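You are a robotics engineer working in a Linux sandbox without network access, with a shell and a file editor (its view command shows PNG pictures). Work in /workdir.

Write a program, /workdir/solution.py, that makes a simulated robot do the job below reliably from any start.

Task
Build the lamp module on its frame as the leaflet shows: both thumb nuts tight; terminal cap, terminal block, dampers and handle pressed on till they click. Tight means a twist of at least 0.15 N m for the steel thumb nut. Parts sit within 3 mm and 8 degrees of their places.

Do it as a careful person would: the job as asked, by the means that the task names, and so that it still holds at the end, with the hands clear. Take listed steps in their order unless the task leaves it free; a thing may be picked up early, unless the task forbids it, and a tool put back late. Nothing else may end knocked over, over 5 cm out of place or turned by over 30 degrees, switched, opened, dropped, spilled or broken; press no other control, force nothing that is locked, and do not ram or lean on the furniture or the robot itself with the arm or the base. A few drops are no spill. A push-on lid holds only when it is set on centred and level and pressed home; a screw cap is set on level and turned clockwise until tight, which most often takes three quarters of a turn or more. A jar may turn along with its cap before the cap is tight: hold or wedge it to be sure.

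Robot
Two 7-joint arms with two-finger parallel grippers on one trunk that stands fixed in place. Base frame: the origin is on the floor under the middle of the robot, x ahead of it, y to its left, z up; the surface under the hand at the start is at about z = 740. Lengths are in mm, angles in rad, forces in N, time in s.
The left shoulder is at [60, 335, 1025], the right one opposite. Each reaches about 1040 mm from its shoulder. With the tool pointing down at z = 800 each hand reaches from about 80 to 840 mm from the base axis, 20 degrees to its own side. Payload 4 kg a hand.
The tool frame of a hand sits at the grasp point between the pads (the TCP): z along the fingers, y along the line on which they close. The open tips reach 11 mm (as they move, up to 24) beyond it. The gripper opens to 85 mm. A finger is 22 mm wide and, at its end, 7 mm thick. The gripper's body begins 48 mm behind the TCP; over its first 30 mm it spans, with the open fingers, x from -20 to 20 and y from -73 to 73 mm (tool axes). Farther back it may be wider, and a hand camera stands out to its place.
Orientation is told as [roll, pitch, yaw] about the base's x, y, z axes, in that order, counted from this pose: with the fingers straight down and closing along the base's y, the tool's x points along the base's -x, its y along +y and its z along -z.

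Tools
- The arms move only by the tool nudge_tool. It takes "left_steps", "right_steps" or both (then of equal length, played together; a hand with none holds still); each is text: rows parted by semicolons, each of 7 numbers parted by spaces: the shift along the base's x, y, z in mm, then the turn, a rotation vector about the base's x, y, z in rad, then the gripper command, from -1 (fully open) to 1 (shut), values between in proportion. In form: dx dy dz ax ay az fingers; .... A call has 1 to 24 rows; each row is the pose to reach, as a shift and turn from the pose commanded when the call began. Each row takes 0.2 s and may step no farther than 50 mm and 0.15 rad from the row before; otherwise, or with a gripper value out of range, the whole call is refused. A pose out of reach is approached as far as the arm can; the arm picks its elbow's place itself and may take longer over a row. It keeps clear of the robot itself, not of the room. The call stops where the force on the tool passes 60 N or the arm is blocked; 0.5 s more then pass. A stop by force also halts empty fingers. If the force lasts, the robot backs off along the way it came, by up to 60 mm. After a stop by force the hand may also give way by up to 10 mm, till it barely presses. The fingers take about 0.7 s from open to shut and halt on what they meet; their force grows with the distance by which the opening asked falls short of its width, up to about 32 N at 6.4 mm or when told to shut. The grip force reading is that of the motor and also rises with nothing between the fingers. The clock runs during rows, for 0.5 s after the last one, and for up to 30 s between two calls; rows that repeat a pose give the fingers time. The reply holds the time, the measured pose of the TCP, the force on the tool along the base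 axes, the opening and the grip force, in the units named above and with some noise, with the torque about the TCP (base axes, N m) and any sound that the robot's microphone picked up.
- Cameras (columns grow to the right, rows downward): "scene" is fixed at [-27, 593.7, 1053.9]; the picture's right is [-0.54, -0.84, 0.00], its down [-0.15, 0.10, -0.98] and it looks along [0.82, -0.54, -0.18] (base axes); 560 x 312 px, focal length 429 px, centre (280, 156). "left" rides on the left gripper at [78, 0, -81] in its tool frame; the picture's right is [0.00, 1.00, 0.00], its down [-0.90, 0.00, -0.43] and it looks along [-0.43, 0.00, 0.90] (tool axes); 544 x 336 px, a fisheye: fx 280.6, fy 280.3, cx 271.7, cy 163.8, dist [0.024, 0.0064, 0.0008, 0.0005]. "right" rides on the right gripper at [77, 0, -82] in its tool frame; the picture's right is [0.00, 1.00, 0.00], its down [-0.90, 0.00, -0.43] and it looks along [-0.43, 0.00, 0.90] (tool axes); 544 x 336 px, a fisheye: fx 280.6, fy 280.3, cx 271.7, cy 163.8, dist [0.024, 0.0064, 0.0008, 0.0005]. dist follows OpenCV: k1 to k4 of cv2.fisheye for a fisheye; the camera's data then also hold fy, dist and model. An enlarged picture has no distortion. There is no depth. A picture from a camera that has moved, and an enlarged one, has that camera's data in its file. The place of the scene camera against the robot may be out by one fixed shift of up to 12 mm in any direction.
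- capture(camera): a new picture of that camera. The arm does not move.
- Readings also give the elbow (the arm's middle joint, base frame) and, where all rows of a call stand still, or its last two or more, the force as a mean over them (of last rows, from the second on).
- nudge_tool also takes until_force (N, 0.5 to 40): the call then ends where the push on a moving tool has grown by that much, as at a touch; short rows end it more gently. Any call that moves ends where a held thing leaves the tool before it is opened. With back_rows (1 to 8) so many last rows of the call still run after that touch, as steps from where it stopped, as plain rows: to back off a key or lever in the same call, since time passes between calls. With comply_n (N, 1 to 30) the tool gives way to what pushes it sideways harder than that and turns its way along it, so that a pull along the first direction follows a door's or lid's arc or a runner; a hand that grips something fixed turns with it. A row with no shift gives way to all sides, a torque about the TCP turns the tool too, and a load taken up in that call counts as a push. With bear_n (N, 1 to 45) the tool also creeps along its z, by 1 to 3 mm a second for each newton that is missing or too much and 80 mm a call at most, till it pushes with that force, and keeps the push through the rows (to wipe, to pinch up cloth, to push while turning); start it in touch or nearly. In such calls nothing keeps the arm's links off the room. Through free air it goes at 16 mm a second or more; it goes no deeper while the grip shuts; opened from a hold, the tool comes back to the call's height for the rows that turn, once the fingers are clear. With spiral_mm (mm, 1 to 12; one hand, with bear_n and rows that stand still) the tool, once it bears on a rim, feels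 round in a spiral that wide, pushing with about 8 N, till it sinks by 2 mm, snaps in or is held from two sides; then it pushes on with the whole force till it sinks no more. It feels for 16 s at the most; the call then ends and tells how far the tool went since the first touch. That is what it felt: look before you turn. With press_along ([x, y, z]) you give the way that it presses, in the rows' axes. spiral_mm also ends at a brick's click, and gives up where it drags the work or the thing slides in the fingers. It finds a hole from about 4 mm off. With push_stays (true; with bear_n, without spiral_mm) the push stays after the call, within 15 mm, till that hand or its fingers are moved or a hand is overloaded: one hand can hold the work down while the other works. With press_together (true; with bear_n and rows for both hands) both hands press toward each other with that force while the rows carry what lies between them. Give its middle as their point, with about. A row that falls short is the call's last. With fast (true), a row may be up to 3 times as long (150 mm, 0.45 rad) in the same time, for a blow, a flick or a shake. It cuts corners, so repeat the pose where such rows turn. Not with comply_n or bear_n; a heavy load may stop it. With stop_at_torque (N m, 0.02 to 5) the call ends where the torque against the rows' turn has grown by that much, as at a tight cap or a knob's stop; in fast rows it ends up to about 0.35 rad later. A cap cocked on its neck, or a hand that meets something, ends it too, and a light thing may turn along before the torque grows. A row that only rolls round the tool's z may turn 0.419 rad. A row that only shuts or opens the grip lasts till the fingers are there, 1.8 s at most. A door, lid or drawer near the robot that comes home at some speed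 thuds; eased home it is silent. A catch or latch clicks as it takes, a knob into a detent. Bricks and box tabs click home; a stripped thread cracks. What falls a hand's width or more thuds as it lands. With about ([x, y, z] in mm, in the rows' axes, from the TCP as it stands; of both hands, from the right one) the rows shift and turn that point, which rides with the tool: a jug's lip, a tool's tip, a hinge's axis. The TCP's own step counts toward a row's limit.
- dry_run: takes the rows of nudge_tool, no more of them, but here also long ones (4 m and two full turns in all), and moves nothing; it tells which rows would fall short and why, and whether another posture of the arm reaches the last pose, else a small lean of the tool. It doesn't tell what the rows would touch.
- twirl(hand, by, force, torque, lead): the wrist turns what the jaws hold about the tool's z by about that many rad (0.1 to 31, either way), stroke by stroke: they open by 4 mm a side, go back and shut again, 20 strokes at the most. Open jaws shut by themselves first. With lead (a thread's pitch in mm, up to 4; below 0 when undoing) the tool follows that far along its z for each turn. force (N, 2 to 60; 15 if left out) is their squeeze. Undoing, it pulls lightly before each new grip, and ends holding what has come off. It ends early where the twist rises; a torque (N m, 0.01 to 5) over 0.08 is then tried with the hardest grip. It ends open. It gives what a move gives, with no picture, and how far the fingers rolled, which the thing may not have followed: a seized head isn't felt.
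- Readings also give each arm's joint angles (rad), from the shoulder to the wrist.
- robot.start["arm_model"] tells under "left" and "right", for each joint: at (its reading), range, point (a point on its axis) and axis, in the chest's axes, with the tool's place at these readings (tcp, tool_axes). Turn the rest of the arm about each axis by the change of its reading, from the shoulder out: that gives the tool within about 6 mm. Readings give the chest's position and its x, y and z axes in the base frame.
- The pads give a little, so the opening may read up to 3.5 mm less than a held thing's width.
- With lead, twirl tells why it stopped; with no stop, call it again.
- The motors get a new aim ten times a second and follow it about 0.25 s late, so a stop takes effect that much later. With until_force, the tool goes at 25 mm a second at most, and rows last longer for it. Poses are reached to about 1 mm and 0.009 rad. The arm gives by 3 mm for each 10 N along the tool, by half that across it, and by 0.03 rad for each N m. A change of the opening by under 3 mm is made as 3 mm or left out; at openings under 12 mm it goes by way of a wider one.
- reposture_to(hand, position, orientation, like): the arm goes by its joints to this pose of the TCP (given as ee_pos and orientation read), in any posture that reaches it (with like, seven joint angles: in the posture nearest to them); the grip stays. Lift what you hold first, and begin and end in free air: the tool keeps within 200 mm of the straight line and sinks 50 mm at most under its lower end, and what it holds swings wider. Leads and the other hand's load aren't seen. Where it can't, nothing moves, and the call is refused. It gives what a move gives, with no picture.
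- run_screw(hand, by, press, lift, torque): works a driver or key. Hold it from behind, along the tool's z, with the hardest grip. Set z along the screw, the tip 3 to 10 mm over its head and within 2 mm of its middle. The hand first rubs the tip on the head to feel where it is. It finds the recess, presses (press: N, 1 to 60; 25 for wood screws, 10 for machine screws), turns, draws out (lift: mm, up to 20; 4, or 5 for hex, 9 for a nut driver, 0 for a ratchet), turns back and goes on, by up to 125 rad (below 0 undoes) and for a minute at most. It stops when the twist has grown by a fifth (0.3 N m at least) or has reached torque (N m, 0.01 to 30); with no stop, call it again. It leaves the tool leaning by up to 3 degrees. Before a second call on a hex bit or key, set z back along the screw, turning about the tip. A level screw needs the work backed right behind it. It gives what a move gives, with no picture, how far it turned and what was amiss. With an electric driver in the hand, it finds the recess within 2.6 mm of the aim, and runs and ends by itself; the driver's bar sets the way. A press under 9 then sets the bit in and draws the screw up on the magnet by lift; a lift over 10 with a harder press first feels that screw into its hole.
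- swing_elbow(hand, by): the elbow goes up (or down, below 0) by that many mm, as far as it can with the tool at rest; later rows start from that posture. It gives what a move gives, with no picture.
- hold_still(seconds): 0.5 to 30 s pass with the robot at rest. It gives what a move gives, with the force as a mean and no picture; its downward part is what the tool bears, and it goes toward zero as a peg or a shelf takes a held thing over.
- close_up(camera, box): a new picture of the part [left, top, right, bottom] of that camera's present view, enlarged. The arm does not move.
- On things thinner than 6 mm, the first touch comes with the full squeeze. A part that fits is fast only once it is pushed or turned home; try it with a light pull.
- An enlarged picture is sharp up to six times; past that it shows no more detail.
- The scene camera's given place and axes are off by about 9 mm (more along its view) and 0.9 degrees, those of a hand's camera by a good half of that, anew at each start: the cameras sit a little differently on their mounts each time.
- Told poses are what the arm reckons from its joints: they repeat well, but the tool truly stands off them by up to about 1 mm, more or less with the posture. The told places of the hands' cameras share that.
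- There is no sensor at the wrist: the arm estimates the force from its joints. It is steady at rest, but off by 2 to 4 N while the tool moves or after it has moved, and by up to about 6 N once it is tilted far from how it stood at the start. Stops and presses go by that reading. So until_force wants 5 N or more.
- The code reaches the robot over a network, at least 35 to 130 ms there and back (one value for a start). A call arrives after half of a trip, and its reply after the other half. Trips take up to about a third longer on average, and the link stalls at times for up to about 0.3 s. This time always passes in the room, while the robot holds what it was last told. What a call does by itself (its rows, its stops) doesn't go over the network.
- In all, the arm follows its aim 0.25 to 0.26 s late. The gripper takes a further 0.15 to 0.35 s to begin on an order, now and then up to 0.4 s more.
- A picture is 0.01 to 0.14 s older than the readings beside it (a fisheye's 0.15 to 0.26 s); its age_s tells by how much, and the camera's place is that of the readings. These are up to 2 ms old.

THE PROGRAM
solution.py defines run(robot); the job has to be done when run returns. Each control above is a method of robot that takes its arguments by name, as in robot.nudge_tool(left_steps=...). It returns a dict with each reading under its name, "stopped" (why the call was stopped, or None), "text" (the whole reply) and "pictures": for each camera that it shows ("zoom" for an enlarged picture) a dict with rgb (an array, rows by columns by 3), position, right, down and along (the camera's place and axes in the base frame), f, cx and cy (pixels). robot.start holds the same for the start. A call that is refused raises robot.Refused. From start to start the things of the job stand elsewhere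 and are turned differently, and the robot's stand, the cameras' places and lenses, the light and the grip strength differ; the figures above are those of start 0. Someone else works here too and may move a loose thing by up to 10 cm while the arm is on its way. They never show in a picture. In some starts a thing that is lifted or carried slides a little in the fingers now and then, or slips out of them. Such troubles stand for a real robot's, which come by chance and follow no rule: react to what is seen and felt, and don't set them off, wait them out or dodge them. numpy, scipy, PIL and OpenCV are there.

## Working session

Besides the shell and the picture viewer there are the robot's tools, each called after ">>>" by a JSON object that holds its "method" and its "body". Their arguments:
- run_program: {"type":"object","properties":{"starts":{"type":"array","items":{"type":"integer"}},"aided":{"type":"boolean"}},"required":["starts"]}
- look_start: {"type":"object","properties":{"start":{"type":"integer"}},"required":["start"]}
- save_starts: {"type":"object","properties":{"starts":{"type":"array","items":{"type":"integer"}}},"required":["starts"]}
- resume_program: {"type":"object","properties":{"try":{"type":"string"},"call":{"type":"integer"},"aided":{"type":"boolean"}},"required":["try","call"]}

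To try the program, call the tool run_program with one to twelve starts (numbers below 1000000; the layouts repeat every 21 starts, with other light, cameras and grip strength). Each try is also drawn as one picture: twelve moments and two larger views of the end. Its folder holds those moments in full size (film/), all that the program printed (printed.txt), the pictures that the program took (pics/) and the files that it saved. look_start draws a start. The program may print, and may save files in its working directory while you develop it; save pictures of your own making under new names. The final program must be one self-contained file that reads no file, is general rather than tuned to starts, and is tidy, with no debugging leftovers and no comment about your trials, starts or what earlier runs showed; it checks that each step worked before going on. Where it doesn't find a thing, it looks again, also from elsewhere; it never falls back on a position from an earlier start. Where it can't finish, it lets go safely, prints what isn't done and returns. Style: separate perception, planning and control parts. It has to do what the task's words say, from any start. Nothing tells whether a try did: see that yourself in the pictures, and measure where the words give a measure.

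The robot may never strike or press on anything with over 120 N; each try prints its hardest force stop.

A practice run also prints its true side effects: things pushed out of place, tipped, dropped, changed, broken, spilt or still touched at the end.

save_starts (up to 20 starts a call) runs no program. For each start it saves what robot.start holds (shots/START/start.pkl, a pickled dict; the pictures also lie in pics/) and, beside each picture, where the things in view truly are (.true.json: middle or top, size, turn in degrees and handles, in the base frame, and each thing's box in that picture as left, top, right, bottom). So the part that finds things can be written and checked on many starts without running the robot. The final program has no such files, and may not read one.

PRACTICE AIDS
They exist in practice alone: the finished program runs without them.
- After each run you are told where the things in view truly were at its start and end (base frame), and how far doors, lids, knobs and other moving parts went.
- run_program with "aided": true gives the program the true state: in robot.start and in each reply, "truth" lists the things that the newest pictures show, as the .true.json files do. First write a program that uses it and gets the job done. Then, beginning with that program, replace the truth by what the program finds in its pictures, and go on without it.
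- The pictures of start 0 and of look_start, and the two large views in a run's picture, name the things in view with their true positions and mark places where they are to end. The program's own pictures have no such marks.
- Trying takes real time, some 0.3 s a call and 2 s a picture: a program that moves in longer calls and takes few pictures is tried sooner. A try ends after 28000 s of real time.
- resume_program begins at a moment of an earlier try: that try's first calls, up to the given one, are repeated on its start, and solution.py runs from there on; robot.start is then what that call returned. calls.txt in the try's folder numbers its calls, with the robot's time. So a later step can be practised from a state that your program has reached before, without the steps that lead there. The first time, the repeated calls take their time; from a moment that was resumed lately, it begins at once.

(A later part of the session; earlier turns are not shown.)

```bash
cd /workdir; cat src/h_job.py
```

```text
# ======================================================================================================
# Control: the job
# ======================================================================================================

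SURVEYS = [[(x, y) for y, row in ((-210, 1), (50, 1), (300, -1)) for x in (570, 690, 810)[::row]],
           [(x, y) for y, row in ((-340, 1), (-90, -1), (170, 1), (430, -1)) for x in (540, 650, 760, 870)[::row]]]
SURVEY_BOX = (122, 0, 422, 175)
ASIDES = [(0, 0), (0, 0), (0, -0.7), (0, 0.7), (0.7, 0), (-0.7, 0),     # tried in turn where a part lands on its guides
          *itertools.product((-0.7, 0.7), repeat=2), (0, -1.4), (0, 1.4), (1.4, 0), (-1.4, 0)]
PITCH = 0.8             # of the studs
FIRM = 51.0             # N: the hardest push on a part
ATTEMPTS = 6


class Job:
    def __init__(self, robot):
        self.arms = {side: Arm(robot, side) for side in SIDES}
        self.bench = Bench()
        self.eyes = Eyes(self.bench)
        self.steps = list(STEPS)        # those still to do
        self.grasp = None               # by which the part in hand is held
        self.clicks_before = 0          # those heard before the present step
        self.surveyed = False
        self.frame_drawn = False

    @property
    def clicks(self):
        return sum(arm.clicks for arm in self.arms.values())

    def take(self, side):
        """The arm that works next; the other one stands aside."""
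        for arm in self.arms.values():
            if arm.side != side:
                arm.park()
        return self.arms[side]

    # ---- getting ready

    def calibrate(self):
        """Finds how each camera sits on its hand, against another background if need be."""
        for arm in self.arms.values():
            arm.park()
            for _ in range(3):
                if arm.calibrate() > 0.7:
                    break
                arm.move(pose(arm.tool[:3, 3], (0, 0, -0.5 * SIDES[arm.side])) @ pose(-arm.tool[:3, 3]) @ arm.tool)

    def look_down(self, spot, distance, side=None):
        """Brings a camera over a spot.  Returns its arm."""
        arm = self.take(side or ("left" if spot[1] > 0 else "right"))
        arm.travel(plan_lookout(arm.side, arm.mount, spot[:2], distance), gap=max(arm.gap, 63))
        return arm

    def inspect(self, lead):
        """Looks round a lead from above and from the sides.  Records the part and returns it, if it is there."""
        spot = np.append(lead.middle[:2], min(lead.middle[2], TABLE + 40))
        room = spot + lead.points - lead.middle
        views = []
        with contextlib.suppress(Trouble):
            views.append(self.look_down(spot, 235).look_at(room, STRAY_REACH + 6))
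            for side, tool in plan_side_views({side: arm.mount for side, arm in self.arms.items()}, spot):
                arm = self.take(side)
                arm.travel(tool, gap=max(arm.gap, 63))
                views.append(arm.look_at(room, STRAY_REACH))
        thing = find_stray(views, lead, self.bench.things()) if len(views) > 1 else None
        if thing:
            self.bench.loose.append(thing)
        return thing

    def survey(self):
        """Looks over the whole bench; for what is missing, again from elsewhere and then from close by."""
        bench, views, kinds = self.bench, [], [kind for kind, _ in self.steps]
        wary = bench.frame is not None
        for spots in SURVEYS:
            views += [self.look_down(spot, 330).view(SURVEY_BOX) for spot in spots]
            bench.recognise(views, kinds, wary)
            if bench.frame and not bench.missing(kinds):
                break
        if not bench.frame:
            raise Trouble("the frame is not found")
        for side in ("right", "left"):
            if side == "left" or not self.arms[side].levelled:
                self.eyes.see_frame(self.look_down(bench.frame.middle, 230, side))
        for kind in bench.missing(kinds):
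            any(self.inspect(lead) for lead in leads_to(kind, bench, views))
        bench.leads, self.surveyed = [], True

    def draw_frame(self):
        """Slides the frame a little, if that brings its seats within better reach."""
        frame, goal = self.bench.frame, plan_frame_place(self.bench)
        plan = goal is not None and plan_transfer(self.bench, frame, goal)
        if plan:
            arm = self.grip(frame, plan)
            self.frame_drawn = True
            arm.move(goal @ inverse(arm.load.place), step=5)
            self.bench.place_frame(self.let_go(arm).place)
            self.eyes.see_frame(arm)
        self.frame_drawn = True

    # ---- handling a part

    def grip(self, thing, plan):
        """Takes hold of a thing.  Returns the arm."""
        arm, self.grasp = self.take(plan.side), plan.grasp
        thing.place = plan.places[0]
        if thing.kind is not FRAME:
            self.bench.doubt(thing)
        arm.travel(raised(plan.tool, 40), gap=self.grasp.open_gap)
        self.eyes.see_before_grip(arm, thing)
        goal = within_reach(arm.side, thing.place @ self.grasp.part_tool)[0][0]
        arm.move(raised(goal, 28))
        arm.move(goal, step=5, until_force=10)
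        arm.shut()
        if not arm.holds(self.grasp.width):
            raise Trouble(f"the fingers did not close on the {thing.kind.name}")
        self.eyes.see_gripped(arm, thing, self.grasp.part_tool)
        arm.load = Thing(thing.kind, inverse(arm.tool) @ thing.place)
        return arm

    def let_go(self, arm):
        """Opens the fingers and takes the hand away.  Returns the thing that it held, where it was let go."""
        thing, arm.load = arm.held, None
        arm.open_to(self.grasp.release_gap)
        arm.lift(44)
        return thing

    def check_load(self, arm):
        if not arm.holds(self.grasp.width):
            raise Trouble(f"the {arm.load.kind.name} has slipped from the fingers")
        self.eyes.see_load(arm)

    def carry(self, arm, place):
        """Brings the part in hand over that place, above all that stands on the bench."""
        goal, points = place @ inverse(arm.load.place), np.vstack([arm.load.points, *HAND_BODY])
        height = TABLE + 100 - min((points @ tool[2, :3]).min() for tool in (arm.tool, goal))
        arm.lift(14)
        arm.travel(at_least(goal, height), height, step=25)

    def set_down(self, arm):
        """Lowers the part in hand till it touches, and lets go.  Returns it as a lead."""
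        arm.land(arm.load.kind.lowest(arm.held.place) - TABLE)
        self.bench.doubt(self.let_go(arm))
        return self.bench.leads[0]

    def relay(self, thing):
        """Moves a part that can't be fetched as it lies to a free spot, standing or a step nearer to that."""
        plan = plan_relaying(self.bench, thing)
        if not plan:
            raise Trouble(f"no way is found to take the {thing.kind.name}")
        arm = self.grip(thing, plan)
        self.carry(arm, plan.places[1])
        self.check_load(arm)
        arm.move(at_least(plan.places[1] @ inverse(arm.load.place), arm.tool[2, 3] - 20), step=10)
        if not self.inspect(self.set_down(arm)):
            raise Trouble(f"the {thing.kind.name} has not stayed where it was put")

    def insert(self, arm, seat, aim):
        """Lowers the part in hand to `aim`, which is in or just above its seat (both in the frame's axes)."""
        kind, frame = arm.load.kind, self.bench.frame
        self.carry(arm, frame.place @ pose((*kind.sidestep, 0)) @ aim)
        self.check_load(arm)
        self.eyes.see_frame(arm)
        if np.abs(apply(self.grasp.part_tool, arm.load.points) - kind.shape.points).max() > 3:
            plan = plan_setting_in(self.bench, arm.side, arm.load, self.grasp, frame.place @ seat)
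            if not plan:
                raise Trouble(f"the {kind.name} lies awkwardly in the hand")
            aim = inverse(frame.place) @ plan.places[0]
        drop = aim[2, 3] - seat[2, 3]
        seat, hover = raised(aim, -drop), max(kind.entry, drop) + 3
        beside = raised(frame.place @ pose((*kind.sidestep, 0)) @ seat @ inverse(arm.load.place), hover)
        arm.travel(raised(beside, 22), arm.tool[2, 3], step=25)
        arm.move(beside, raised(frame.place @ seat @ inverse(arm.load.place), hover), step=5, until_force=10)
        for aside in ASIDES:
            self.check_load(arm)
            goal = self.eyes.see_seat(arm, seat)
            arm.line_up(raised(goal @ pose((*aside, 0)) @ inverse(arm.load.place), hover))
            arm.lower(hover - drop if drop > 1 else hover + 8, 8)
            if arm.held.error(goal)[1] < drop + kind.hold_above:
                return
            arm.move(raised(goal @ inverse(arm.load.place), hover + 4), raised(goal @ inverse(arm.load.place), hover), step=4)
        raise Trouble(f"the {kind.name} does not go into its seat")

    def choose_part(self, kind, seat):
        """The handiest part of this kind and the plan to fetch it; one that lies badly is first stood up."""
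        for _ in range(6):
            things = [thing for thing in self.bench.loose if thing.kind is kind]
            things = [thing for thing in things if overlaps(thing, self.bench.frame)] or things
            if not things:
                raise Trouble(f"no {kind.name} is seen")
            plans = [(plan, thing) for thing in things if tilt_of(thing.place) < 0.4
                     for plan in [plan_transfer(self.bench, thing, self.bench.frame.place @ seat)] if plan]
            if plans:
                return min(plans, key=lambda pair: pair[0].cost)
            self.relay(things[0])
        raise Trouble(f"the {kind.name} does not come to stand")

    def bring(self, kind, seat):
        """Fetches a part of this kind and lets it go in its seat.  Returns the arm and the part."""
        plan, thing = self.choose_part(kind, seat)
        aim = inverse(self.bench.frame.place) @ plan.places[1]
        arm = self.grip(thing, plan)
        self.insert(arm, seat, aim)
        self.bench.loose.append(self.let_go(arm))
        return arm, self.bench.loose[-1]

    # ---- fastening

    def press_home(self, arm, thing, seat):
        """Presses on a part with shut finger tips, harder each time, until it clicks.  Returns the arm that did it."""
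        goal = self.bench.frame.place @ seat
        plan = plan_press(self.bench, thing, goal, [arm.side]) or plan_press(self.bench, thing, goal)
        if not plan:
            raise Trouble(f"no way is found to press on the {thing.kind.name}")
        height = thing.place[2, 3] - goal[2, 3]
        arm = self.take(plan.side)
        arm.travel(raised(plan.tool, height + 15), gap=0)
        arm.move(raised(plan.tool, height + 3), step=4, until_force=10)
        arm.line_up(raised(plan.tool, height + 3))
        arm.lower(height + 12, 6)
        arm.press(FIRM)
        arm.lift(50)
        return arm

    def screw_down(self, nut, seat):
        """Turns a nut down its stud until it is tight, while the other hand holds the frame."""
        turning, stroke = plan_turning(self.bench, nut)
        holding = turning and plan_holding(self.bench, turning, stroke)
        if not holding:
            raise Trouble("no way is found to turn the thumb nut")
        holder = self.take(holding.side)
        holder.travel(raised(holding.tool, 15), gap=0)
        holder.lower(22, 6, step=3)
        holder.bear_down(15)
        arm, grasp, heading = self.arms[turning.side], turning.grasp, yaw_of(turning.places[0])
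        arm.travel(raised(turning.tool, 40), gap=grasp.release_gap)
        for number in range(8):
            goal = self.eyes.see_in_seat(arm, nut, seat, play=0.15)
            axis, height = upright(*nut.place[:3, 3], heading), nut.place[2, 3] - goal[2, 3]
            if number == 0:
                arm.move(raised(axis @ grasp.part_tool, 20))
                arm.move(axis @ grasp.part_tool, step=5, until_force=10)
            free_strokes = min(int((height - 1.0) / PITCH * 2 * np.pi / np.ptp(stroke)), 10)
            if free_strokes < 2:
                break
            for _ in range(free_strokes):
                arm.stroke(axis, grasp, stroke)
        tight = arm.tighten(axis, grasp, stroke)
        self.eyes.see_in_seat(arm, nut, seat, play=0.15)
        arm.move(axis @ grasp.part_tool)
        arm.lift(44)
        arm.park()
        holder.lift(55)
        if not tight:
            print("The fingers slip on the thumb nut before its twist is felt for sure.")

    # ---- the steps

    def mount(self, kind, seat):
        """One step of the leaflet, from wherever an earlier attempt left it."""
        goal = self.bench.frame.place @ seat
        thing = next((thing for thing in self.bench.loose if thing.kind is kind and thing.has_entered(goal)), None)
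        if thing and (kind.fastening != "loose" or thing.is_seated(goal)):
            arm = self.look_down(self.bench.frame.middle, 230, "left")
        else:
            arm, thing = self.bring(kind, seat)
        if not thing.has_entered(self.eyes.see_in_seat(arm, thing, seat)):
            self.bench.doubt(thing)
            raise Trouble(f"the {kind.name} has not stayed in its seat")
        if kind.fastening == "click":
            self.eyes.see_in_seat(self.press_home(arm, thing, seat), thing, seat)
            if self.clicks == self.clicks_before:
                raise Trouble(f"the {kind.name} has not clicked")
        if kind.fastening == "thread":
            self.screw_down(thing, seat)
        if not thing.is_seated(self.bench.frame.place @ seat):
            raise Trouble(f"the {kind.name} is not down in its seat")
        self.bench.loose.remove(thing)
        self.bench.built.append((kind, seat))
        self.clicks_before = self.clicks

    def clear_hands(self):
        """After trouble: puts down what is held, and takes both hands up from the work."""
        for arm in sorted(self.arms.values(), key=lambda arm: arm.gap < 2):
            if arm.load and arm.load.kind is not FRAME:
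                self.bench.doubt(arm.held)
                arm.shut()
                if arm.gap > 1.5:
                    with contextlib.suppress(Trouble):
                        self.carry(arm, plan_putting_down(self.bench, arm.side, arm.held, arm.load, self.grasp.width))
                    self.set_down(arm)
            arm.load = None
            if arm.tool[2, 3] < Arm.CLEAR - 5:
                if arm.fingers > 0.99 and arm.gap > 1.5:
                    arm.open_to(min(arm.gap + 7, 85))
                arm.lift(Arm.CLEAR - arm.tool[2, 3])

    def step(self):
        """Does the next step of the leaflet; first, and after any trouble, it looks over the bench."""
        if not self.surveyed:
            self.clear_hands()
            self.survey()
        if not self.frame_drawn:
            self.draw_frame()
        self.mount(*self.steps[0])
        self.steps, self.bench.leads = self.steps[1:], []

    def finish(self):
        self.clear_hands()
        for arm in self.arms.values():
            arm.park()

    def persist(self, action):
        """Tries an action until it goes through.  Tells whether it did."""
        for _ in range(ATTEMPTS):
            try:
                action()
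                return True
            except Exception as trouble:        # also where a picture leaves the arithmetic nothing to work on
                print(f"Trouble: {trouble}.")
                self.surveyed = False
        return False


def run(robot):
    job = Job(robot)
    going = job.persist(job.calibrate)
    while going and job.steps:
        going = job.persist(job.step)
    job.persist(job.finish)
    print("Not done: " + ", ".join(kind.name for kind, _ in job.steps) if job.steps else "The lamp module is built.")
```

```bash
cd /workdir; cat dev/devhooks.py dev/x5.py dev/mk.sh dev/mkx.sh dev/build.py dev/lib.py dev/ev.py dev/sum.py dev/retry.py dev/sub.py; ls runs | head -100; ls runs/021_start48 | head -20; du -sh runs; df -h /workdir
```

```text
# ---- dev only -------------------------------------------------------------------------------------------
import pickle, time, base64, traceback
_N = [0]; _T = [0.0]
def _log(*a):
    with open("log.txt", "a") as f: print(*a, file=f)
def _overlay(name, views, shape, place, others):
    for k, view in enumerate(views):
        t = Trace(view, shape, inverse(view.camera) @ place, view.screens(others), 0.6, 3)
        im = view.rgb.copy()
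        for p, q in zip(t.pixels, t.support(np.zeros(len(t.pixels)))):
            x, y = p.round().astype(int); im[y, x] = (255, 0, 0) if q < .4 else (255, 255, 0)
        cv2.imwrite(f"o{_N[0]:04d}_{name}{k or ''}.jpg", im[:, :, ::-1], [cv2.IMWRITE_JPEG_QUALITY, 90])
def _shape_name(shape):
    return ([k[:-6].lower() for k, v in globals().items() if v is shape and k.endswith("_SHAPE")] + ["other"])[0]
def _f(m):
    return "(%.2f %.2f %.2f | %.3f %.3f %.3f)" % (*m[:3, 3], m[0, 2], m[1, 2], yaw_of(m))
_locate = locate
def locate(views, shape, guess, spread, others=(), search=None, **k):
    place, support = _locate(views, shape, guess, spread, others, search, **k)
    if _LOG_FITS[0]:
        name = _shape_name(shape)
        _log(f"      fit@{_N[0]} {name} {_f(place)} d={(place[:3,3]-guess[:3,3]).round(2)} turn={turn_of(place@inverse(guess)).round(3)} s={support:.2f}")
        _overlay(name, views, shape, place, others)
        pickle.dump(dict(views=[(v.number, v.tool, v.camera, v.gap) for v in views], shape=name, guess=guess, spread=spread, place=place, search=search is not None,
                         others=[(_shape_name(s), p) for s, p in others if _shape_name(s) != "other"], about=k.get("about")), open("fits.pkl", "ab"))
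    return place, support
_LOG_FITS = [True]
_view_init = View.__init__
def _vinit(self, picture, *a):
    _view_init(self, picture, *a); self.number = picture.get("number")
View.__init__ = _vinit
def _brief(v):
    if isinstance(v, Thing): return f"{v.kind.name}{_f(v.place)}"
    if isinstance(v, Kind): return v.name
    if isinstance(v, Arm): return v.side
    if isinstance(v, Plan): return f"plan[{v.side} w{v.grasp.width} tip{apply(v.grasp.part_tool,[0,0,tip_depth(v.grasp.width)]).round(1)} lean{np.arcsin(v.grasp.part_tool[2,0]):.2f} c{v.cost:.1f}]"
    if isinstance(v, np.ndarray) and v.shape == (4, 4): return _f(v)
    if isinstance(v, (tuple, list)) and len(v) < 5: return "(" + " ".join(map(_brief, v)) + ")"
    if isinstance(v, (float, np.floating)): return "%.2f" % v
    return str(v)[:40] if isinstance(v, (str, int, bool, type(None))) else "."
def _trace(owner, name, indent):
    f = getattr(owner, name)
    def g(self, *a, **k):
        if not name.startswith("see_"): _log(" " * indent + f"{name.upper()} #{_N[0]} t={_T[0]:.0f}", *map(_brief, a))
        try: r = f(self, *a, **k)
        except Trouble as t:
            if not hasattr(t, "seen"): t.seen = 1; _log(f"!! TROUBLE #{_N[0]} in {name}: {t}")
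            raise
        if r is not None and not isinstance(r, Arm) and name not in ("bring", "set_down") and not name.startswith("see_"): _log(" " * indent + f"{name} ->", _brief(r))
        if name == "see_in_seat": _log(f"  IN_SEAT #{_N[0]}", a[1].kind.name, _f(inverse(r) @ a[1].place))
        if name == "see_load": _log(f"    load #{_N[0]}", _f(a[0].load.place))
        if name == "grip": _log(f"    load #{_N[0]}", _f(r.load.place))
        return r
    setattr(owner, name, g)
for _n in [n for n in vars(Job) if not n.startswith("_") and n not in ("take", "step", "persist", "look_down", "check_load", "let_go", "carry", "choose_part") and callable(getattr(Job, n))]:
    _trace(Job, _n, 0 if _n in ("mount", "survey") else 2)
_trace(Arm, "calibrate", 2)
for _n in ("see_in_seat", "see_load"): _trace(Eyes, _n, 2)
_entered = Thing.has_entered
def _he(self, goal):
    r = _entered(self, goal)
    if self.error(goal)[0] < 8: _log("    entered?", r, np.round(self.error(goal), 2))
    return r
Thing.has_entered = _he
_line_up = Arm.line_up
def _lu(self, goal, *a):
    e0 = (self.tool - goal)[:3, 3]; n = _N[0]; _line_up(self, goal, *a)
    _log(f"    line_up {e0.round(2)} -> {(self.tool - goal)[:3, 3].round(2)} {turn_of(goal @ inverse(self.tool)).round(3)} in {_N[0] - n}")
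Arm.line_up = _lu
_recognise = Bench.recognise
def _rec(self, views, *a):
    _LOG_FITS[0] = False
    pickle.dump(dict(views=[(v.number, v.tool, v.camera, v.gap) for v in views], built=[(k.name, s) for k, s in self.built]), open(f"survey{_N[0]:04d}.pkl", "wb"))
    r = _recognise(self, views, *a); _LOG_FITS[0] = True
    _log("    seen", "; ".join(f"{t.kind.name.split()[-1]} {t.place[0,3]:.0f},{t.place[1,3]:.0f}" + (f" tilt {tilt_of(t.place):.1f}" if tilt_of(t.place) > .1 else "") for t in self.stands() + self.loose), "missing", [k.name for k in self.missing(a[0])], "leads", [(t.kind.name, t.middle.round().tolist()) for t in self.leads])
    return r
Bench.recognise = _rec
class _Logged:
    def __init__(self, robot):
        self._r, self.start, self.Refused, self.t0, self.record = robot, dict(robot.start), robot.Refused, time.time(), []
        if "left" not in self.start.get("pictures", {}):
            self.start = dict(robot.hold_still(seconds=0.5), pictures={s: robot.capture(camera=s)["pictures"][s] for s in SIDES})
    def __getattr__(self, name):
        def call(**k):
            reply = getattr(self._r, name)(**k)
            if name == "nudge_tool": self.record = self.record[-30:] + [reply]
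            _N[0] += 1; _T[0] = reply.get("t", _T[0])
            for p in reply.get("pictures", {}).values():
                p["number"] = _N[0]
                if name in ("close_up", "capture"):
                    pickle.dump(dict(p, rgb=cv2.imencode(".png", p["rgb"])[1]), open(f"p{_N[0]:04d}.pkl", "wb"))
            if "truth" in reply: pickle.dump((_N[0], reply["truth"]), open("truths.pkl", "ab"))
            if name not in ("close_up", "capture"):
                if name != "hold_still": self.side = "left" if "left_steps" in k or k.get("hand") == "left" else "right"
                side = getattr(self, "side", "left")
                opts = {a: b for a, b in k.items() if not a.endswith("_steps")}
                extra = [l[:130] for l in reply["text"].split("\n") if not l.startswith(("left_", "right_", "t:", "chest", "truth", "left joints", "right joints"))]
                line = f"#{_N[0]} t={reply['t']} {side[0]} {name[:5]} {opts} pos={reply[side+'_ee_pos']} yaw={reply[side+'_orientation'][2]} F={reply[side+'_ft_force']} T={reply[side+'_ft_torque']} gap={reply[side+'_finger_gap']} {extra}"
                with open("all.txt", "a") as f: print(line, file=f)
                if name != "hold_still" and (extra or reply["stopped"]): _log("      " + line)
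            return reply
        return call
RESUME = None
_init = Job.__init__
def _b(self, robot):
    _init(self, robot)
    if RESUME:
        self.bench.built, self.steps, self.frame_drawn = STEPS[:RESUME[0]], STEPS[RESUME[0]:RESUME[1]], RESUME[0] > 0
Job.__init__ = _b
_step = Job.step
def _st(self):
    try: _step(self)
    except Trouble: raise
    except Exception: _log(traceback.format_exc()); raise
Job.step = _st
_find_stray = find_stray
def find_stray(views, lead, things):
    _LOG_FITS[0] = False; t0 = time.time()
    thing = _find_stray(views, lead, things); _LOG_FITS[0] = True
    pickle.dump(dict(n=_N[0], views=[(v.number, v.tool, v.camera, v.gap) for v in views], lead=(lead.kind.name, lead.place), things=[(t.kind.name, t.place) for t in things],
                     found=thing and thing.place), open("strays.pkl", "ab"))
    _log(f"    stray #{_N[0]} views {len(views)} {time.time() - t0:.0f}s", thing and (apply(thing.place, thing.kind.centre).round(1), np.degrees(tilt_of(thing.place)).round()))
    return thing
_press = Arm.press
def _pr(self, *a):
    self.robot.record = []; idle = self.force; _press(self, *a)
    _log("    press", " ".join("%.0f,%.0f,%.0f" % tuple(np.array(r[self.side + "_ft_force"]) - idle) + "*" * ("heard" in r["text"]) for r in self.robot.record))
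Arm.press = _pr
_run = run
def run(robot):
    try: _run(_Logged(robot))
    except Exception: _log(traceback.format_exc()); raise
# dev: lets parts fall on purpose to practise the recovery
DROP_STEPS = range(14); DROP_P = 0.5; SKIP_SCREW = True
_carry, _dropped, _rng = Job.carry, set(), []
def _c(self, arm, place):
    if not _rng: _rng.append(np.random.default_rng(int(abs(self.bench.frame.place[0, 3]) * 1000) % 100000))
    rng = _rng[0]; k = [i for i, s in enumerate(STEPS) if s is self.steps[0]][0]
    first = k not in _dropped; _dropped.add(k)
    if not (first and k in DROP_STEPS and rng.random() < DROP_P): return _carry(self, arm, place)
    share = rng.choice([-1, 0, rng.uniform(0.1, 0.9), rng.uniform(0.1, 0.9), 1])
    arm.lift(14)
    if share >= 0:
        goal = place @ inverse(arm.load.place); height = arm.tool[2, 3] + TABLE + 100 - arm.held.points[:, 2].min()
        arm.move(at_least(arm.tool, height if share else arm.tool[2, 3] + rng.uniform(10, 80)), step=25)
        path = straight_path(arm.side, arm.tool, at_least(goal, height), 25)
        if share: arm.move(path[int(share * (len(path) - 1))], step=25)
    _log(f"DROP #{_N[0]} {arm.load.kind.name} share {share:.2f} at", arm.held.middle.round())
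    side = rng.normal(size=2) * 3 * (share > 0)
    arm.play([(*side, 0, 0, 0, 0, finger_command(min(self.grasp.width + 6, 85)))] * 3); arm.call("hold_still", seconds=1.0); arm.shut()
    raise Trouble("dropped on purpose")
Job.carry = _c
_screw = Job.screw_down
def _sd(self, nut, seat):
    if not SKIP_SCREW: return _screw(self, nut, seat)
    nut.place = self.bench.frame.place @ seat
Job.screw_down = _sd
_persist = Job.persist
def _p(self, action):
    if _persist(self, action) or action.__name__ != "_st": return True
    _log("GIVEN UP", self.steps[0][0].name); print("GIVEN UP", self.steps[0][0].name)
    self.bench.loose = [t for t in self.bench.loose if t.kind is not self.steps[0][0]]; self.steps = self.steps[1:]
    return True
Job.persist = _p
ATTEMPTS = 4
#!/bin/bash
# mk.sh ["python line"...]: dev build with extra lines appended
cd /workdir; printf '%s\n' "$@" > /tmp/extra.py; python3 dev/build.py dev/devhooks.py /tmp/extra.py && python3 -c "import solution"
#!/bin/bash
cd /workdir; printf '%s\n' "$@" > /tmp/extra.py; python3 dev/build.py dev/devhooks.py dev/x5.py /tmp/extra.py && python3 -c "import solution"
"""build.py [extra files...]: concatenates src/*.py (+ dev add-ons) into solution.py"""
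import sys,glob
s=''.join(open(f).read() for f in sorted(glob.glob('/workdir/src/*.py'))+sys.argv[1:])
open('/workdir/solution.py','w').write(s); compile(s,'solution.py','exec'); print(len(s.split('\n')),'lines')
import json,glob,pickle,sys,time
for f in sorted(glob.glob('/workdir/src/*.py')): exec(compile(open(f).read(),f,'exec'))
NAMES={'front glass':GLASS,'reflector lamp':LAMP,'vent screen':SCREEN,'clamp plate':PLATE,'steel thumb nut':NUT,'terminal cap':CAP,'air duct':DUCT,'terminal block':BLOCK,'hour counter card':CARD,'blue damper':DAMPER,'lamp handle':HANDLE}
def truth(n):
    seen={}
    for c in('scene','left','right'):
        for t in json.load(open(f'/workdir/shots/{n}/pics/000_{c}.true.json'))['things']: seen[(t['name'],tuple(t['centre']))]=t
    return list(seen.values())
def layout(things):
    parts=[];frame=holder=None
    for t in things:
        p=upright(*t['centre'][:2],t['foot_top_z'][0],np.radians(t['yaw']))
        if t['name']=='lamp frame': frame=p@pose((-3.5,0,0))
        elif t['name']=='slotted parts holder': holder=p
        elif t['name'] in NAMES: parts.append((NAMES[t['name']],p))
    if holder is None:
        d=[p for k,p in parts if k is DUCT][0]; holder=d@upright(0,17,-8,-np.pi/2)
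    return frame,holder,parts
def load(f): return pickle.load(open(f,'rb'))
def montage(ims,cols,out='/tmp/m.png'):
    h=max(i.shape[0] for i in ims);w=max(i.shape[1] for i in ims)
    M=np.zeros((-(-len(ims)//cols)*h,cols*w,3),np.uint8)
    for k,i in enumerate(ims): M[k//cols*h:k//cols*h+i.shape[0],k%cols*w:k%cols*w+i.shape[1]]=i
    cv2.imwrite(out,M[:,:,::-1])
def survey_views(n,run='014'):
    d=load(f'/workdir/runs/{run}_start{n}/survey.pkl')
    views=[View(dict(p,rgb=cv2.imdecode(p['rgb'],1)),*d['mounts'][s],gap) for s,p,gap in d['tiles']]
    seen={(t['name'],tuple(t['centre'])):t for t in d['truth']}
    return views,list(seen.values())
def loadall(f):
    out=[]
    with open(f,'rb') as h:
        while True:
            try: out.append(pickle.load(h))
            except EOFError: return out
def run_view(run,entry):
    n,tool,camera,gap=entry
    p=load(f'/workdir/runs/{run}/p{n:04d}.pkl'); v=View(dict(p,rgb=cv2.imdecode(p['rgb'],1)),np.eye(4),np.eye(4),gap)
    v.tool,v.camera,v.number=tool,camera,n
    return v
def run_fits(run): return loadall(f'/workdir/runs/{run}/fits.pkl')
def shape_of(name): return globals()[name.upper()+'_SHAPE']
def draw(view,shape,place,others=(),k=1,gain=1.0,im=None):
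    t=Trace(view,shape,inverse(view.camera)@place,view.screens(others),0.6,3)
    if im is None: im=np.clip(cv2.resize(view.rgb,None,fx=k,fy=k,interpolation=cv2.INTER_CUBIC)*gain,0,255).astype(np.uint8)
    for p,q in zip(t.pixels,t.support(np.zeros(len(t.pixels)))):
        x,y=((p+.5)*k-.5).round().astype(int); im[y,x]=(255,0,0) if q<.4 else (255,255,0)
    return im
# ev.py run [from to]: compact event list
import re,sys
L=open(f'/workdir/runs/{sys.argv[1]}/log.txt').read().split('\n'); a,b=(int(x) for x in (sys.argv[2:4] or (0,99999))); n=0; out=[]; miss=0
for l in L:
    m=re.search(r'#(\d+)',l)
    if m: n=int(m.group(1))
    if not a<=n<=b: continue
    s=l.strip()
    if s.startswith('MOUNT'): out.append('\nMOUNT#%d %s'%(n,re.search(r't=\d+ (.*?) \(',s).group(1)))
    elif s.startswith('DROP'): out.append('DROP#%d %s'%(n,s.split('share')[1]))
    elif s.startswith('!!'): out.append('!!#%d %s'%(n,s.split(' in ',1)[1][:70])) if 'purpose' not in s else 0
    elif s.startswith('stray'):
        r=s.split('s ',2)[2]
        if r=='None': out[-1:]=[out[-1]+'x'] if out[-1].endswith('x') else [out[-1],'x']
        else: out.append('found#%d%s'%(n,re.sub(r'array|np.float64|[() ]','',r)))
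    elif s.startswith('RELAY'): out.append('RELAY#%d'%n)
    elif s.startswith('SET_DOWN'): out.append('setdown#%d'%n)
    elif s.startswith('GIVEN'): out.append('GIVENUP')
    elif s.startswith('Traceback'): out.append('CRASH')
print(' '.join(out))
# sum.py run... : one line per run
import re,sys,glob
import numpy as np
for run in sys.argv[1:]:
  for d in sorted(glob.glob(f'/workdir/runs/{run}*/')):
    L=open(d+'log.txt').read().split('\n'); out=[]; cur=None; tries=0; name=''
    for i,l in enumerate(L):
        if l.startswith('MOUNT'): name=l.split(' (')[0].split()[-1][:4]; tries=0
        if l.startswith('  GRIP'): cur=None
        m=re.match(r'\s+load #(\d+) \((.*)\)',l)
        if m:
            v=np.array([float(x) for x in m.group(2).replace('|','').split()])
            if cur is not None:
                e=v-cur
                if abs(e[2])>.9 or abs(e[3])>.03 or abs(e[0])>.9: out.append('%s#%s slid[%.1f %.1f %.2f]'%(name,m.group(1),e[0],e[2],e[3]))
            cur=v
        if re.search(r"'until_force': 8",l):
            tries+=1
            if tries==2: out.append(f'{name}:RETRY'+l.split()[0])
            elif tries>2: out[-1]+='+'
        if l.startswith('    press'):
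            f=[x for x in l.split()[1:]]; s=[x for x in f if '*' in x]
            out.append('p'+(s[0].split(',')[2][:-1] if s else 'NONE'))
        if l.startswith('!!'): out.append(f'!{name}{l.split()[2]}('+l.split(': ',1)[1].replace('the ','')[:38]+')')
        if l.startswith('Traceback'): out.append('CRASH')
    print(d.split('/')[-2][-2:],*out)
# retry.py run... : insertions, with the height at which each try ended and where the part was found afterwards
import re,sys,glob
import numpy as np
for run in sys.argv[1:]:
  for d in sorted(glob.glob(f'/workdir/runs/{run}*/')):
    L=open(d+'log.txt').read().split('\n')
    for i,l in enumerate(L):
        if l.startswith('  GRIP'): g=l
        if l.startswith('  INSERT'):
            j=next((k for k in range(i+1,len(L)) if L[k].startswith(('MOUNT','!!','  IN_SEAT'))),len(L)-1)
            seg=L[i:j+1]
            tries=[x for x in seg if "'until_force': 8" in x]
            name=re.match(r'  GRIP #\d+ t=\d+ (.*?)\(',g).group(1).split()[-1]
            if len(tries)>1 or (len(sys.argv)>1 and '-a' in sys.argv):
                lu=[re.search(r'-> \[([^]]*)\]',x).group(1).split()[:2] for x in seg if 'line_up' in x]
                pos=[eval(re.search(r'pos=(\[[^]]*\])',x).group(1)) for x in tries]
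                print(d[-3:-1],name,re.search(r'#\d+',l).group(0),re.search(r'plan\[(.*)\]',g).group(1),'seat',re.findall(r'\(([^)]*)\)',l)[1].replace('0.000 0.000 ',''))
                for p,u in zip(pos,lu): print('       ',p,u)
                print('       ',seg[-1][:90])
def sub(f,*pairs):
    s=open('/workdir/'+f).read()
    for a,b in pairs:
        assert s.count(a)==1,(f,a,s.count(a))
        s=s.replace(a,b)
    open('/workdir/'+f,'w').write(s)
002_start0
003_start0
004_start0
005_start18
006_start18
007_start18
008_start18
009_start18
010_start18
011_start18
012_start18
013_start18
014_start0
014_start1
014_start14
014_start15
014_start2
014_start3
014_start4
014_start5
014_start6
014_start7
015_start0
015_start15
015_start18
015_start3
016_start21
016_start24
016_start36
016_start8
017_start8
018_start22
018_start23
018_start25
018_start26
018_start27
018_start28
018_start30
018_start31
018_start32
018_start33
018_start34
018_start35
019_start42
019_start44
019_start47
019_start50
019_start53
019_start56
020_start43
020_start45
020_start46
021_start48
021_start49
021_start51
021_start52
021_start54
021_start55
all.txt
calls.txt
film
film.png
fits.pkl
log.txt
o0048_frame.jpg
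o0052_frame.jpg
o0056_frame.jpg
o0061_frame.jpg
o0066_frame.jpg
o0071_glass.jpg
o0076_glass.jpg
o0080_glass.jpg
o0081_frame.jpg
o0085_glass.jpg
o0086_frame.jpg
o0094_frame.jpg
o0095_glass.jpg
o0100_lamp.jpg
7.6G	runs
Filesystem      Size  Used Avail Use% Mounted on
/dev/vda        252G  9.0G   73G  12% /
```

```bash
cd /workdir; for s in 48 49 55; do echo "== $s"; python3 dev/ev.py 021_start$s; done; python3 dev/sum.py 018_ 020_
```

```text
== 48

MOUNT#66 front glass 
MOUNT#95 lamp 
MOUNT#124 vent screen 
MOUNT#156 vent screen DROP#168  0.00 at [752. -89. 791.] found#271[752.9,-87.4,761.3],0.0 
MOUNT#271 vent screen 
MOUNT#301 clamp plate !!#309 grip: the fingers did not close on the clamp plate found#410[710.1,451.4,747.],0.0 
MOUNT#410 clamp plate 
MOUNT#439 thumb nut DROP#451  0.00 at [543. 247. 786.] xxx found#604[543.2,247.4,755.],0.0 
MOUNT#604 thumb nut 
MOUNT#631 thumb nut DROP#644  0.76 at [642.  83. 855.] xxxxxxxxxxxxx found#959[662.5,59.2,758.5],26.0 
MOUNT#959 thumb nut RELAY#959 !!#959 relay: no way is found to take the thumb nut xxxxxxxxxxx found#1225[665.,68.4,759.2],43.0 
MOUNT#1225 thumb nut RELAY#1225 !!#1225 relay: no way is found to take the thumb nut found#1323[664.9,68.3,760.3],39.0 
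MOUNT#1323 thumb nut RELAY#1323 !!#1323 relay: no way is found to take the thumb nut GIVENUP 
MOUNT#1355 terminal cap 
MOUNT#1401 air duct 
MOUNT#1428 terminal block DROP#1440  0.00 at [573. -34. 787.] xxxxxxx found#1666[1022.2,-218.1,754.3],164.0 
MOUNT#1666 terminal block RELAY#1666 !!#1666 relay: no way is found to take the terminal block found#1767[541.1,-30.7,752.],90.0 
MOUNT#1767 terminal block RELAY#1767 setdown#1784 found#1810[532.9,-35.4,752.],180.0 RELAY#1810 setdown#1828 x !!#1854 relay: the terminal block has not stayed where it was put xxxxxxxx found#2080[958.1,-56.7,763.],172.0 
MOUNT#2080 terminal block RELAY#2080 !!#2080 relay: no way is found to take the terminal block GIVENUP 
MOUNT#2111 hour counter card 
MOUNT#2140 damper DROP#2151  -1.00 at [672. -71. 761.] x found#2270[688.8,-67.,747.5],90.0 
MOUNT#2270 damper !!#2288 see_load: the damper is not seen in the hand setdown#2291 found#2396[535.3,85.4,748.],0.0 
MOUNT#2396 damper !!#2415 see_load: the damper is not seen in the hand setdown#2418 found#2523[535.5,85.9,748.],0.0 
MOUNT#2523 damper !!#2542 see_load: the damper is not seen in the hand GIVENUP setdown#2545 found#2650[535.8,85.2,748.],0.0 
MOUNT#2650 damper 
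MOUNT#2693 handle DROP#2706  0.45 at [603. -58. 860.] xxxxxxxxxxxxxxxxxxxxxxxxxxxxx 
MOUNT#3196 handle !!#3196 bring: no handle is seen xxxxxxxxxxxxxxxxxxxxxxxxxxx 
MOUNT#3648 handle !!#3648 bring: no handle is seen xxxxxxxxxxxxxxxxxxxxxxxxx 
MOUNT#4058 handle !!#4058 bring: no handle is seen GIVENUP
== 49

MOUNT#74 front glass 
MOUNT#101 lamp 
MOUNT#127 vent screen 
MOUNT#156 vent screen 
MOUNT#185 clamp plate 
MOUNT#212 thumb nut 
MOUNT#239 thumb nut DROP#252  1.00 at [658.  12. 855.] xxxxxxxxx found#503[652.3,48.5,755.9],175.0 
MOUNT#503 thumb nut RELAY#503 !!#503 relay: no way is found to take the thumb nut found#601[662.5,41.4,765.2],81.0 
MOUNT#601 thumb nut RELAY#601 !!#601 relay: no way is found to take the thumb nut found#699[661.6,41.6,765.1],82.0 
MOUNT#699 thumb nut RELAY#699 !!#699 relay: no way is found to take the thumb nut GIVENUP 
MOUNT#731 terminal cap 
MOUNT#772 air duct !!#897 insert: the air duct does not go into its seat setdown#900 found#1009[520.1,-3.,756.],0.0 
MOUNT#1009 air duct !!#1131 insert: the air duct does not go into its seat setdown#1134 xxxxxxxxxxxxxxxxxxxxxxxxxxx 
MOUNT#1639 air duct !!#1639 bring: no air duct is seen xxxxxxxxxxxxxxxxxxxxxxxxx 
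MOUNT#2098 air duct !!#2098 bring: no air duct is seen GIVENUP 
MOUNT#2130 terminal block DROP#2142  0.00 at [722. -91. 788.] xx found#2279[759.5,-128.1,748.5],91.0 
MOUNT#2279 terminal block RELAY#2279 setdown#2296 found#2319[624.6,-290.7,747.5],90.0 RELAY#2319 setdown#2335 found#2358[623.8,-289.4,752.],0.0 !!#2375 insert: the right hand was stopped: stopped in row 5 (right hand): the setdown#2378 found#2483[520.1,10.7,784.7],0.0 
MOUNT#2483 terminal block !!#2499 insert: the right hand was stopped: stopped in row 5 (right hand): the setdown#2502 found#2607[520.2,10.5,784.7],1.0 
MOUNT#2607 terminal block !!#2623 insert: the right hand was stopped: stopped in row 6 (right hand): the GIVENUP setdown#2626 
MOUNT#2664 hour counter card 
MOUNT#2693 damper 
MOUNT#2737 damper DROP#2749  0.00 at [654. -82. 819.] found#2856[653.7,-83.2,748.],0.0 
MOUNT#2856 damper 
MOUNT#2901 handle DROP#2912  -1.00 at [ 599. -193.  773.] found#3017[601.2,-156.8,746.],90.0 
MOUNT#3017 handle RELAY#3017 setdown#3033 found#3058[594.4,-156.1,759.6],0.0
== 55

MOUNT#67 front glass 
MOUNT#98 lamp 
MOUNT#127 vent screen 
MOUNT#156 vent screen 
MOUNT#186 clamp plate DROP#200  1.00 at [711.  69. 847.] found#305[718.9,66.7,782.2],22.0 
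MOUNT#305 clamp plate RELAY#305 !!#305 relay: no way is found to take the clamp plate 
MOUNT#337 clamp plate RELAY#337 !!#337 relay: no way is found to take the clamp plate 
MOUNT#370 clamp plate RELAY#370 !!#370 relay: no way is found to take the clamp plate GIVENUP 
MOUNT#403 thumb nut !!#423 insert: the frame is not where it was setdown#426 xxx found#586[704.1,73.1,753.8],62.0 
MOUNT#586 thumb nut RELAY#586 !!#586 relay: no way is found to take the thumb nut xx found#722[716.,65.7,771.2],73.0 
MOUNT#722 thumb nut RELAY#722 !!#722 relay: no way is found to take the thumb nut xx found#858[713.5,79.3,770.4],40.0 
MOUNT#858 thumb nut RELAY#858 !!#858 relay: no way is found to take the thumb nut GIVENUP x found#967[644.,315.3,755.],0.0 
MOUNT#967 thumb nut !!#1089 insert: the thumb nut does not go into its seat setdown#1092 xxxx found#1267[723.2,72.1,757.2],119.0 
MOUNT#1267 thumb nut RELAY#1267 !!#1267 relay: no way is found to take the thumb nut x found#1384[701.1,65.9,756.6],71.0 
MOUNT#1384 thumb nut RELAY#1384 !!#1384 relay: no way is found to take the thumb nut found#1482[716.2,77.2,763.3],78.0 
MOUNT#1482 thumb nut RELAY#1482 !!#1482 relay: no way is found to take the thumb nut GIVENUP 
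MOUNT#1514 terminal cap 
MOUNT#1560 air duct DROP#1572  0.00 at [ 748. -156.  834.] found#1677[747.5,-156.,763.6],0.0 
MOUNT#1677 air duct !!#1697 insert: the frame is not where it was setdown#1700 found#1804[579.2,116.6,815.2],0.0 
MOUNT#1804 air duct !!#1824 insert: the frame is not where it was setdown#1827 found#1931[579.7,115.,815.4],0.0 
MOUNT#1931 air duct !!#1951 insert: the frame is not where it was GIVENUP DROP#1954  0.00 at [704.  14. 840.] setdown#1957 
MOUNT#1996 terminal block !!#2013 insert: the right hand was stopped: stopped in row 6 (right hand): the setdown#2016 found#2123[565.1,-64.9,752.],0.0 
MOUNT#2123 terminal block !!#2141 insert: the right hand was stopped: stopped in row 6 (right hand): the setdown#2144 found#2252[564.4,-64.1,752.],0.0 
MOUNT#2252 terminal block !!#2270 insert: the right hand was stopped: stopped in row 6 (right hand): the setdown#2273 found#2381[565.3,-63.9,752.],0.0 
MOUNT#2381 terminal block !!#2399 insert: the right hand was stopped: stopped in row 6 (right hand): the GIVENUP setdown#2402 
MOUNT#2440 hour counter card !!#2460 insert: the frame is not where it was setdown#2463 found#2570[565.1,-65.2,777.9],0.0 
MOUNT#2570 hour counter card !!#2590 insert: the frame is not where it was setdown#2594 found#2701[565.,-65.1,778.],0.0 
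MOUNT#2701 hour counter card !!#2722 insert: the frame is not where it was setdown#2726 found#2833[565.6,-65.7,777.7],0.0 
MOUNT#2833 hour counter card !!#2854 insert: the frame is not where it was GIVENUP DROP#2858  1.00 at [565. -64. 854.] setdown#2861 
MOUNT#2900 damper !!#2921 insert: the frame is not where it was setdown#2924 found#3030[594.8,175.3,748.],0.0 
MOUNT#3030 damper !!#3050 insert: the frame is not where it was setdown#3053 found#3159[595.1,175.1,748.],0.0 
MOUNT#3159 damper !!#3179 insert: the frame is not where it was setdown#3182 found#3288[594.7,175.,748.],0.0 
MOUNT#3288 damper !!#3308 insert: the frame is not where it was GIVENUP DROP#3312  0.72 at [621. 161. 848.] setdown#3315 found#3421[612.1,-156.1,748.],0.0 
MOUNT#3421 damper !!#3441 insert: the frame is not where it was setdown#3444 found#3550[595.6,174.8,748.],0.0 
MOUNT#3550 damper !!#3570 insert: the frame is not where it was setdown#3573 found#3679[615.7,166.3,747.5],90.0 
MOUNT#3679 damper RELAY#3679 !!#3686 grip: the right hand was stopped: stopped in row 4 (right hand): the f found#3786[594.7,175.3,748.],0.0 
MOUNT#3786 damper !!#3806 insert: the frame is not where it was GIVENUP setdown#3809 
MOUNT#3848 handle !!#3868 insert: the frame is not where it was setdown#3871 found#3977[594.6,175.1,759.6],0.0 
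MOUNT#3977 handle !!#3997 insert: the frame is not where it was setdown#4000 found#4106[594.4,174.6,759.6],0.0 
MOUNT#4106 handle !!#4126 insert: the frame is not where it was setdown#4129 found#4235[593.7,173.9,759.6],0.0 
MOUNT#4235 handle !!#4250 insert: the frame is not where it was GIVENUP
22 scre:RETRY#184++ plat:RETRY#234 !nut#252(thumb nut is not where it was) p23 duct:RETRY#693 bloc:RETRY#729 p17 card#766 slid[-1.1 0.3 0.02] p15 p14 p12
23 !glas#71(front glass is not where it was) cap#506 slid[-0.8 -0.2 0.08] p27 p17 card#628 slid[0.3 10.9 -0.02] damp#656 slid[-0.2 -3.9 0.01] !damp#657(damper lies awkwardly in hand) damp:RETRY#732++ p18 p27 p14
25 p18 p14 damp:RETRY#597 p15 p3 hand#683 slid[-0.3 3.1 0.00] p18
26 scre:RETRY#157 !nut#542(thumb nut does not come tight) p18 !duct#674(right hand was stopped: stopped in row) !duct#758(no air duct is seen) !duct#840(no air duct is seen)
27 scre:RETRY#182++ p13 bloc:RETRY#543+++ p22 p27 p21 p15
28 glas:RETRY#97 !lamp#114(lamp has slipped from fingers) !lamp#198(no lamp is seen) !lamp#280(no lamp is seen)
30 !glas#75(fingers did not close on front glass) p19 p29 p22 p14 p15
31 !lamp#114(lamp is not where it was) scre:RETRY#235 !nut#594(thumb nut does not come tight) !nut#794(thumb nut does not come tight) !nut#991(thumb nut does not come tight)
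32 !nut#507(thumb nut does not come tight) p27 duct:RETRY#687++++ p18 p30 p18 p27
33 scre:RETRY#184 plat#203 slid[1.0 0.2 0.01] p24 duct:RETRY#573 bloc:RETRY#608+ p24 card#653 slid[-0.5 -0.5 0.03] p15 p18 p19
34 p13 p17 card#595 slid[-0.3 -1.6 0.01] p20 damp:RETRY#686++++ !damp#719(damper does not go into its seat) damp:RETRY#794+ p16 p19
35 scre:RETRY#152++ p20 p21 p28 p14 p15
43 !glas#83(dropped on purpose) !lamp#219(dropped on purpose) !scre#359(dropped on purpose) !scre#497(vent screen is not where it was)
45 !glas#82(dropped on purpose) !lamp#223(left hand was stopped: stopped in row ) !lamp#336(lamp is not where it was) lamp#447 slid[-0.4 1.0 0.00] !scre#477(dropped on purpose)
46 !glas#83(dropped on purpose) !lamp#215(lamp is not where it was) !lamp#321(dropped on purpose) lamp:RETRY#448 !scre#469(dropped on purpose) scre:RETRY#592
```

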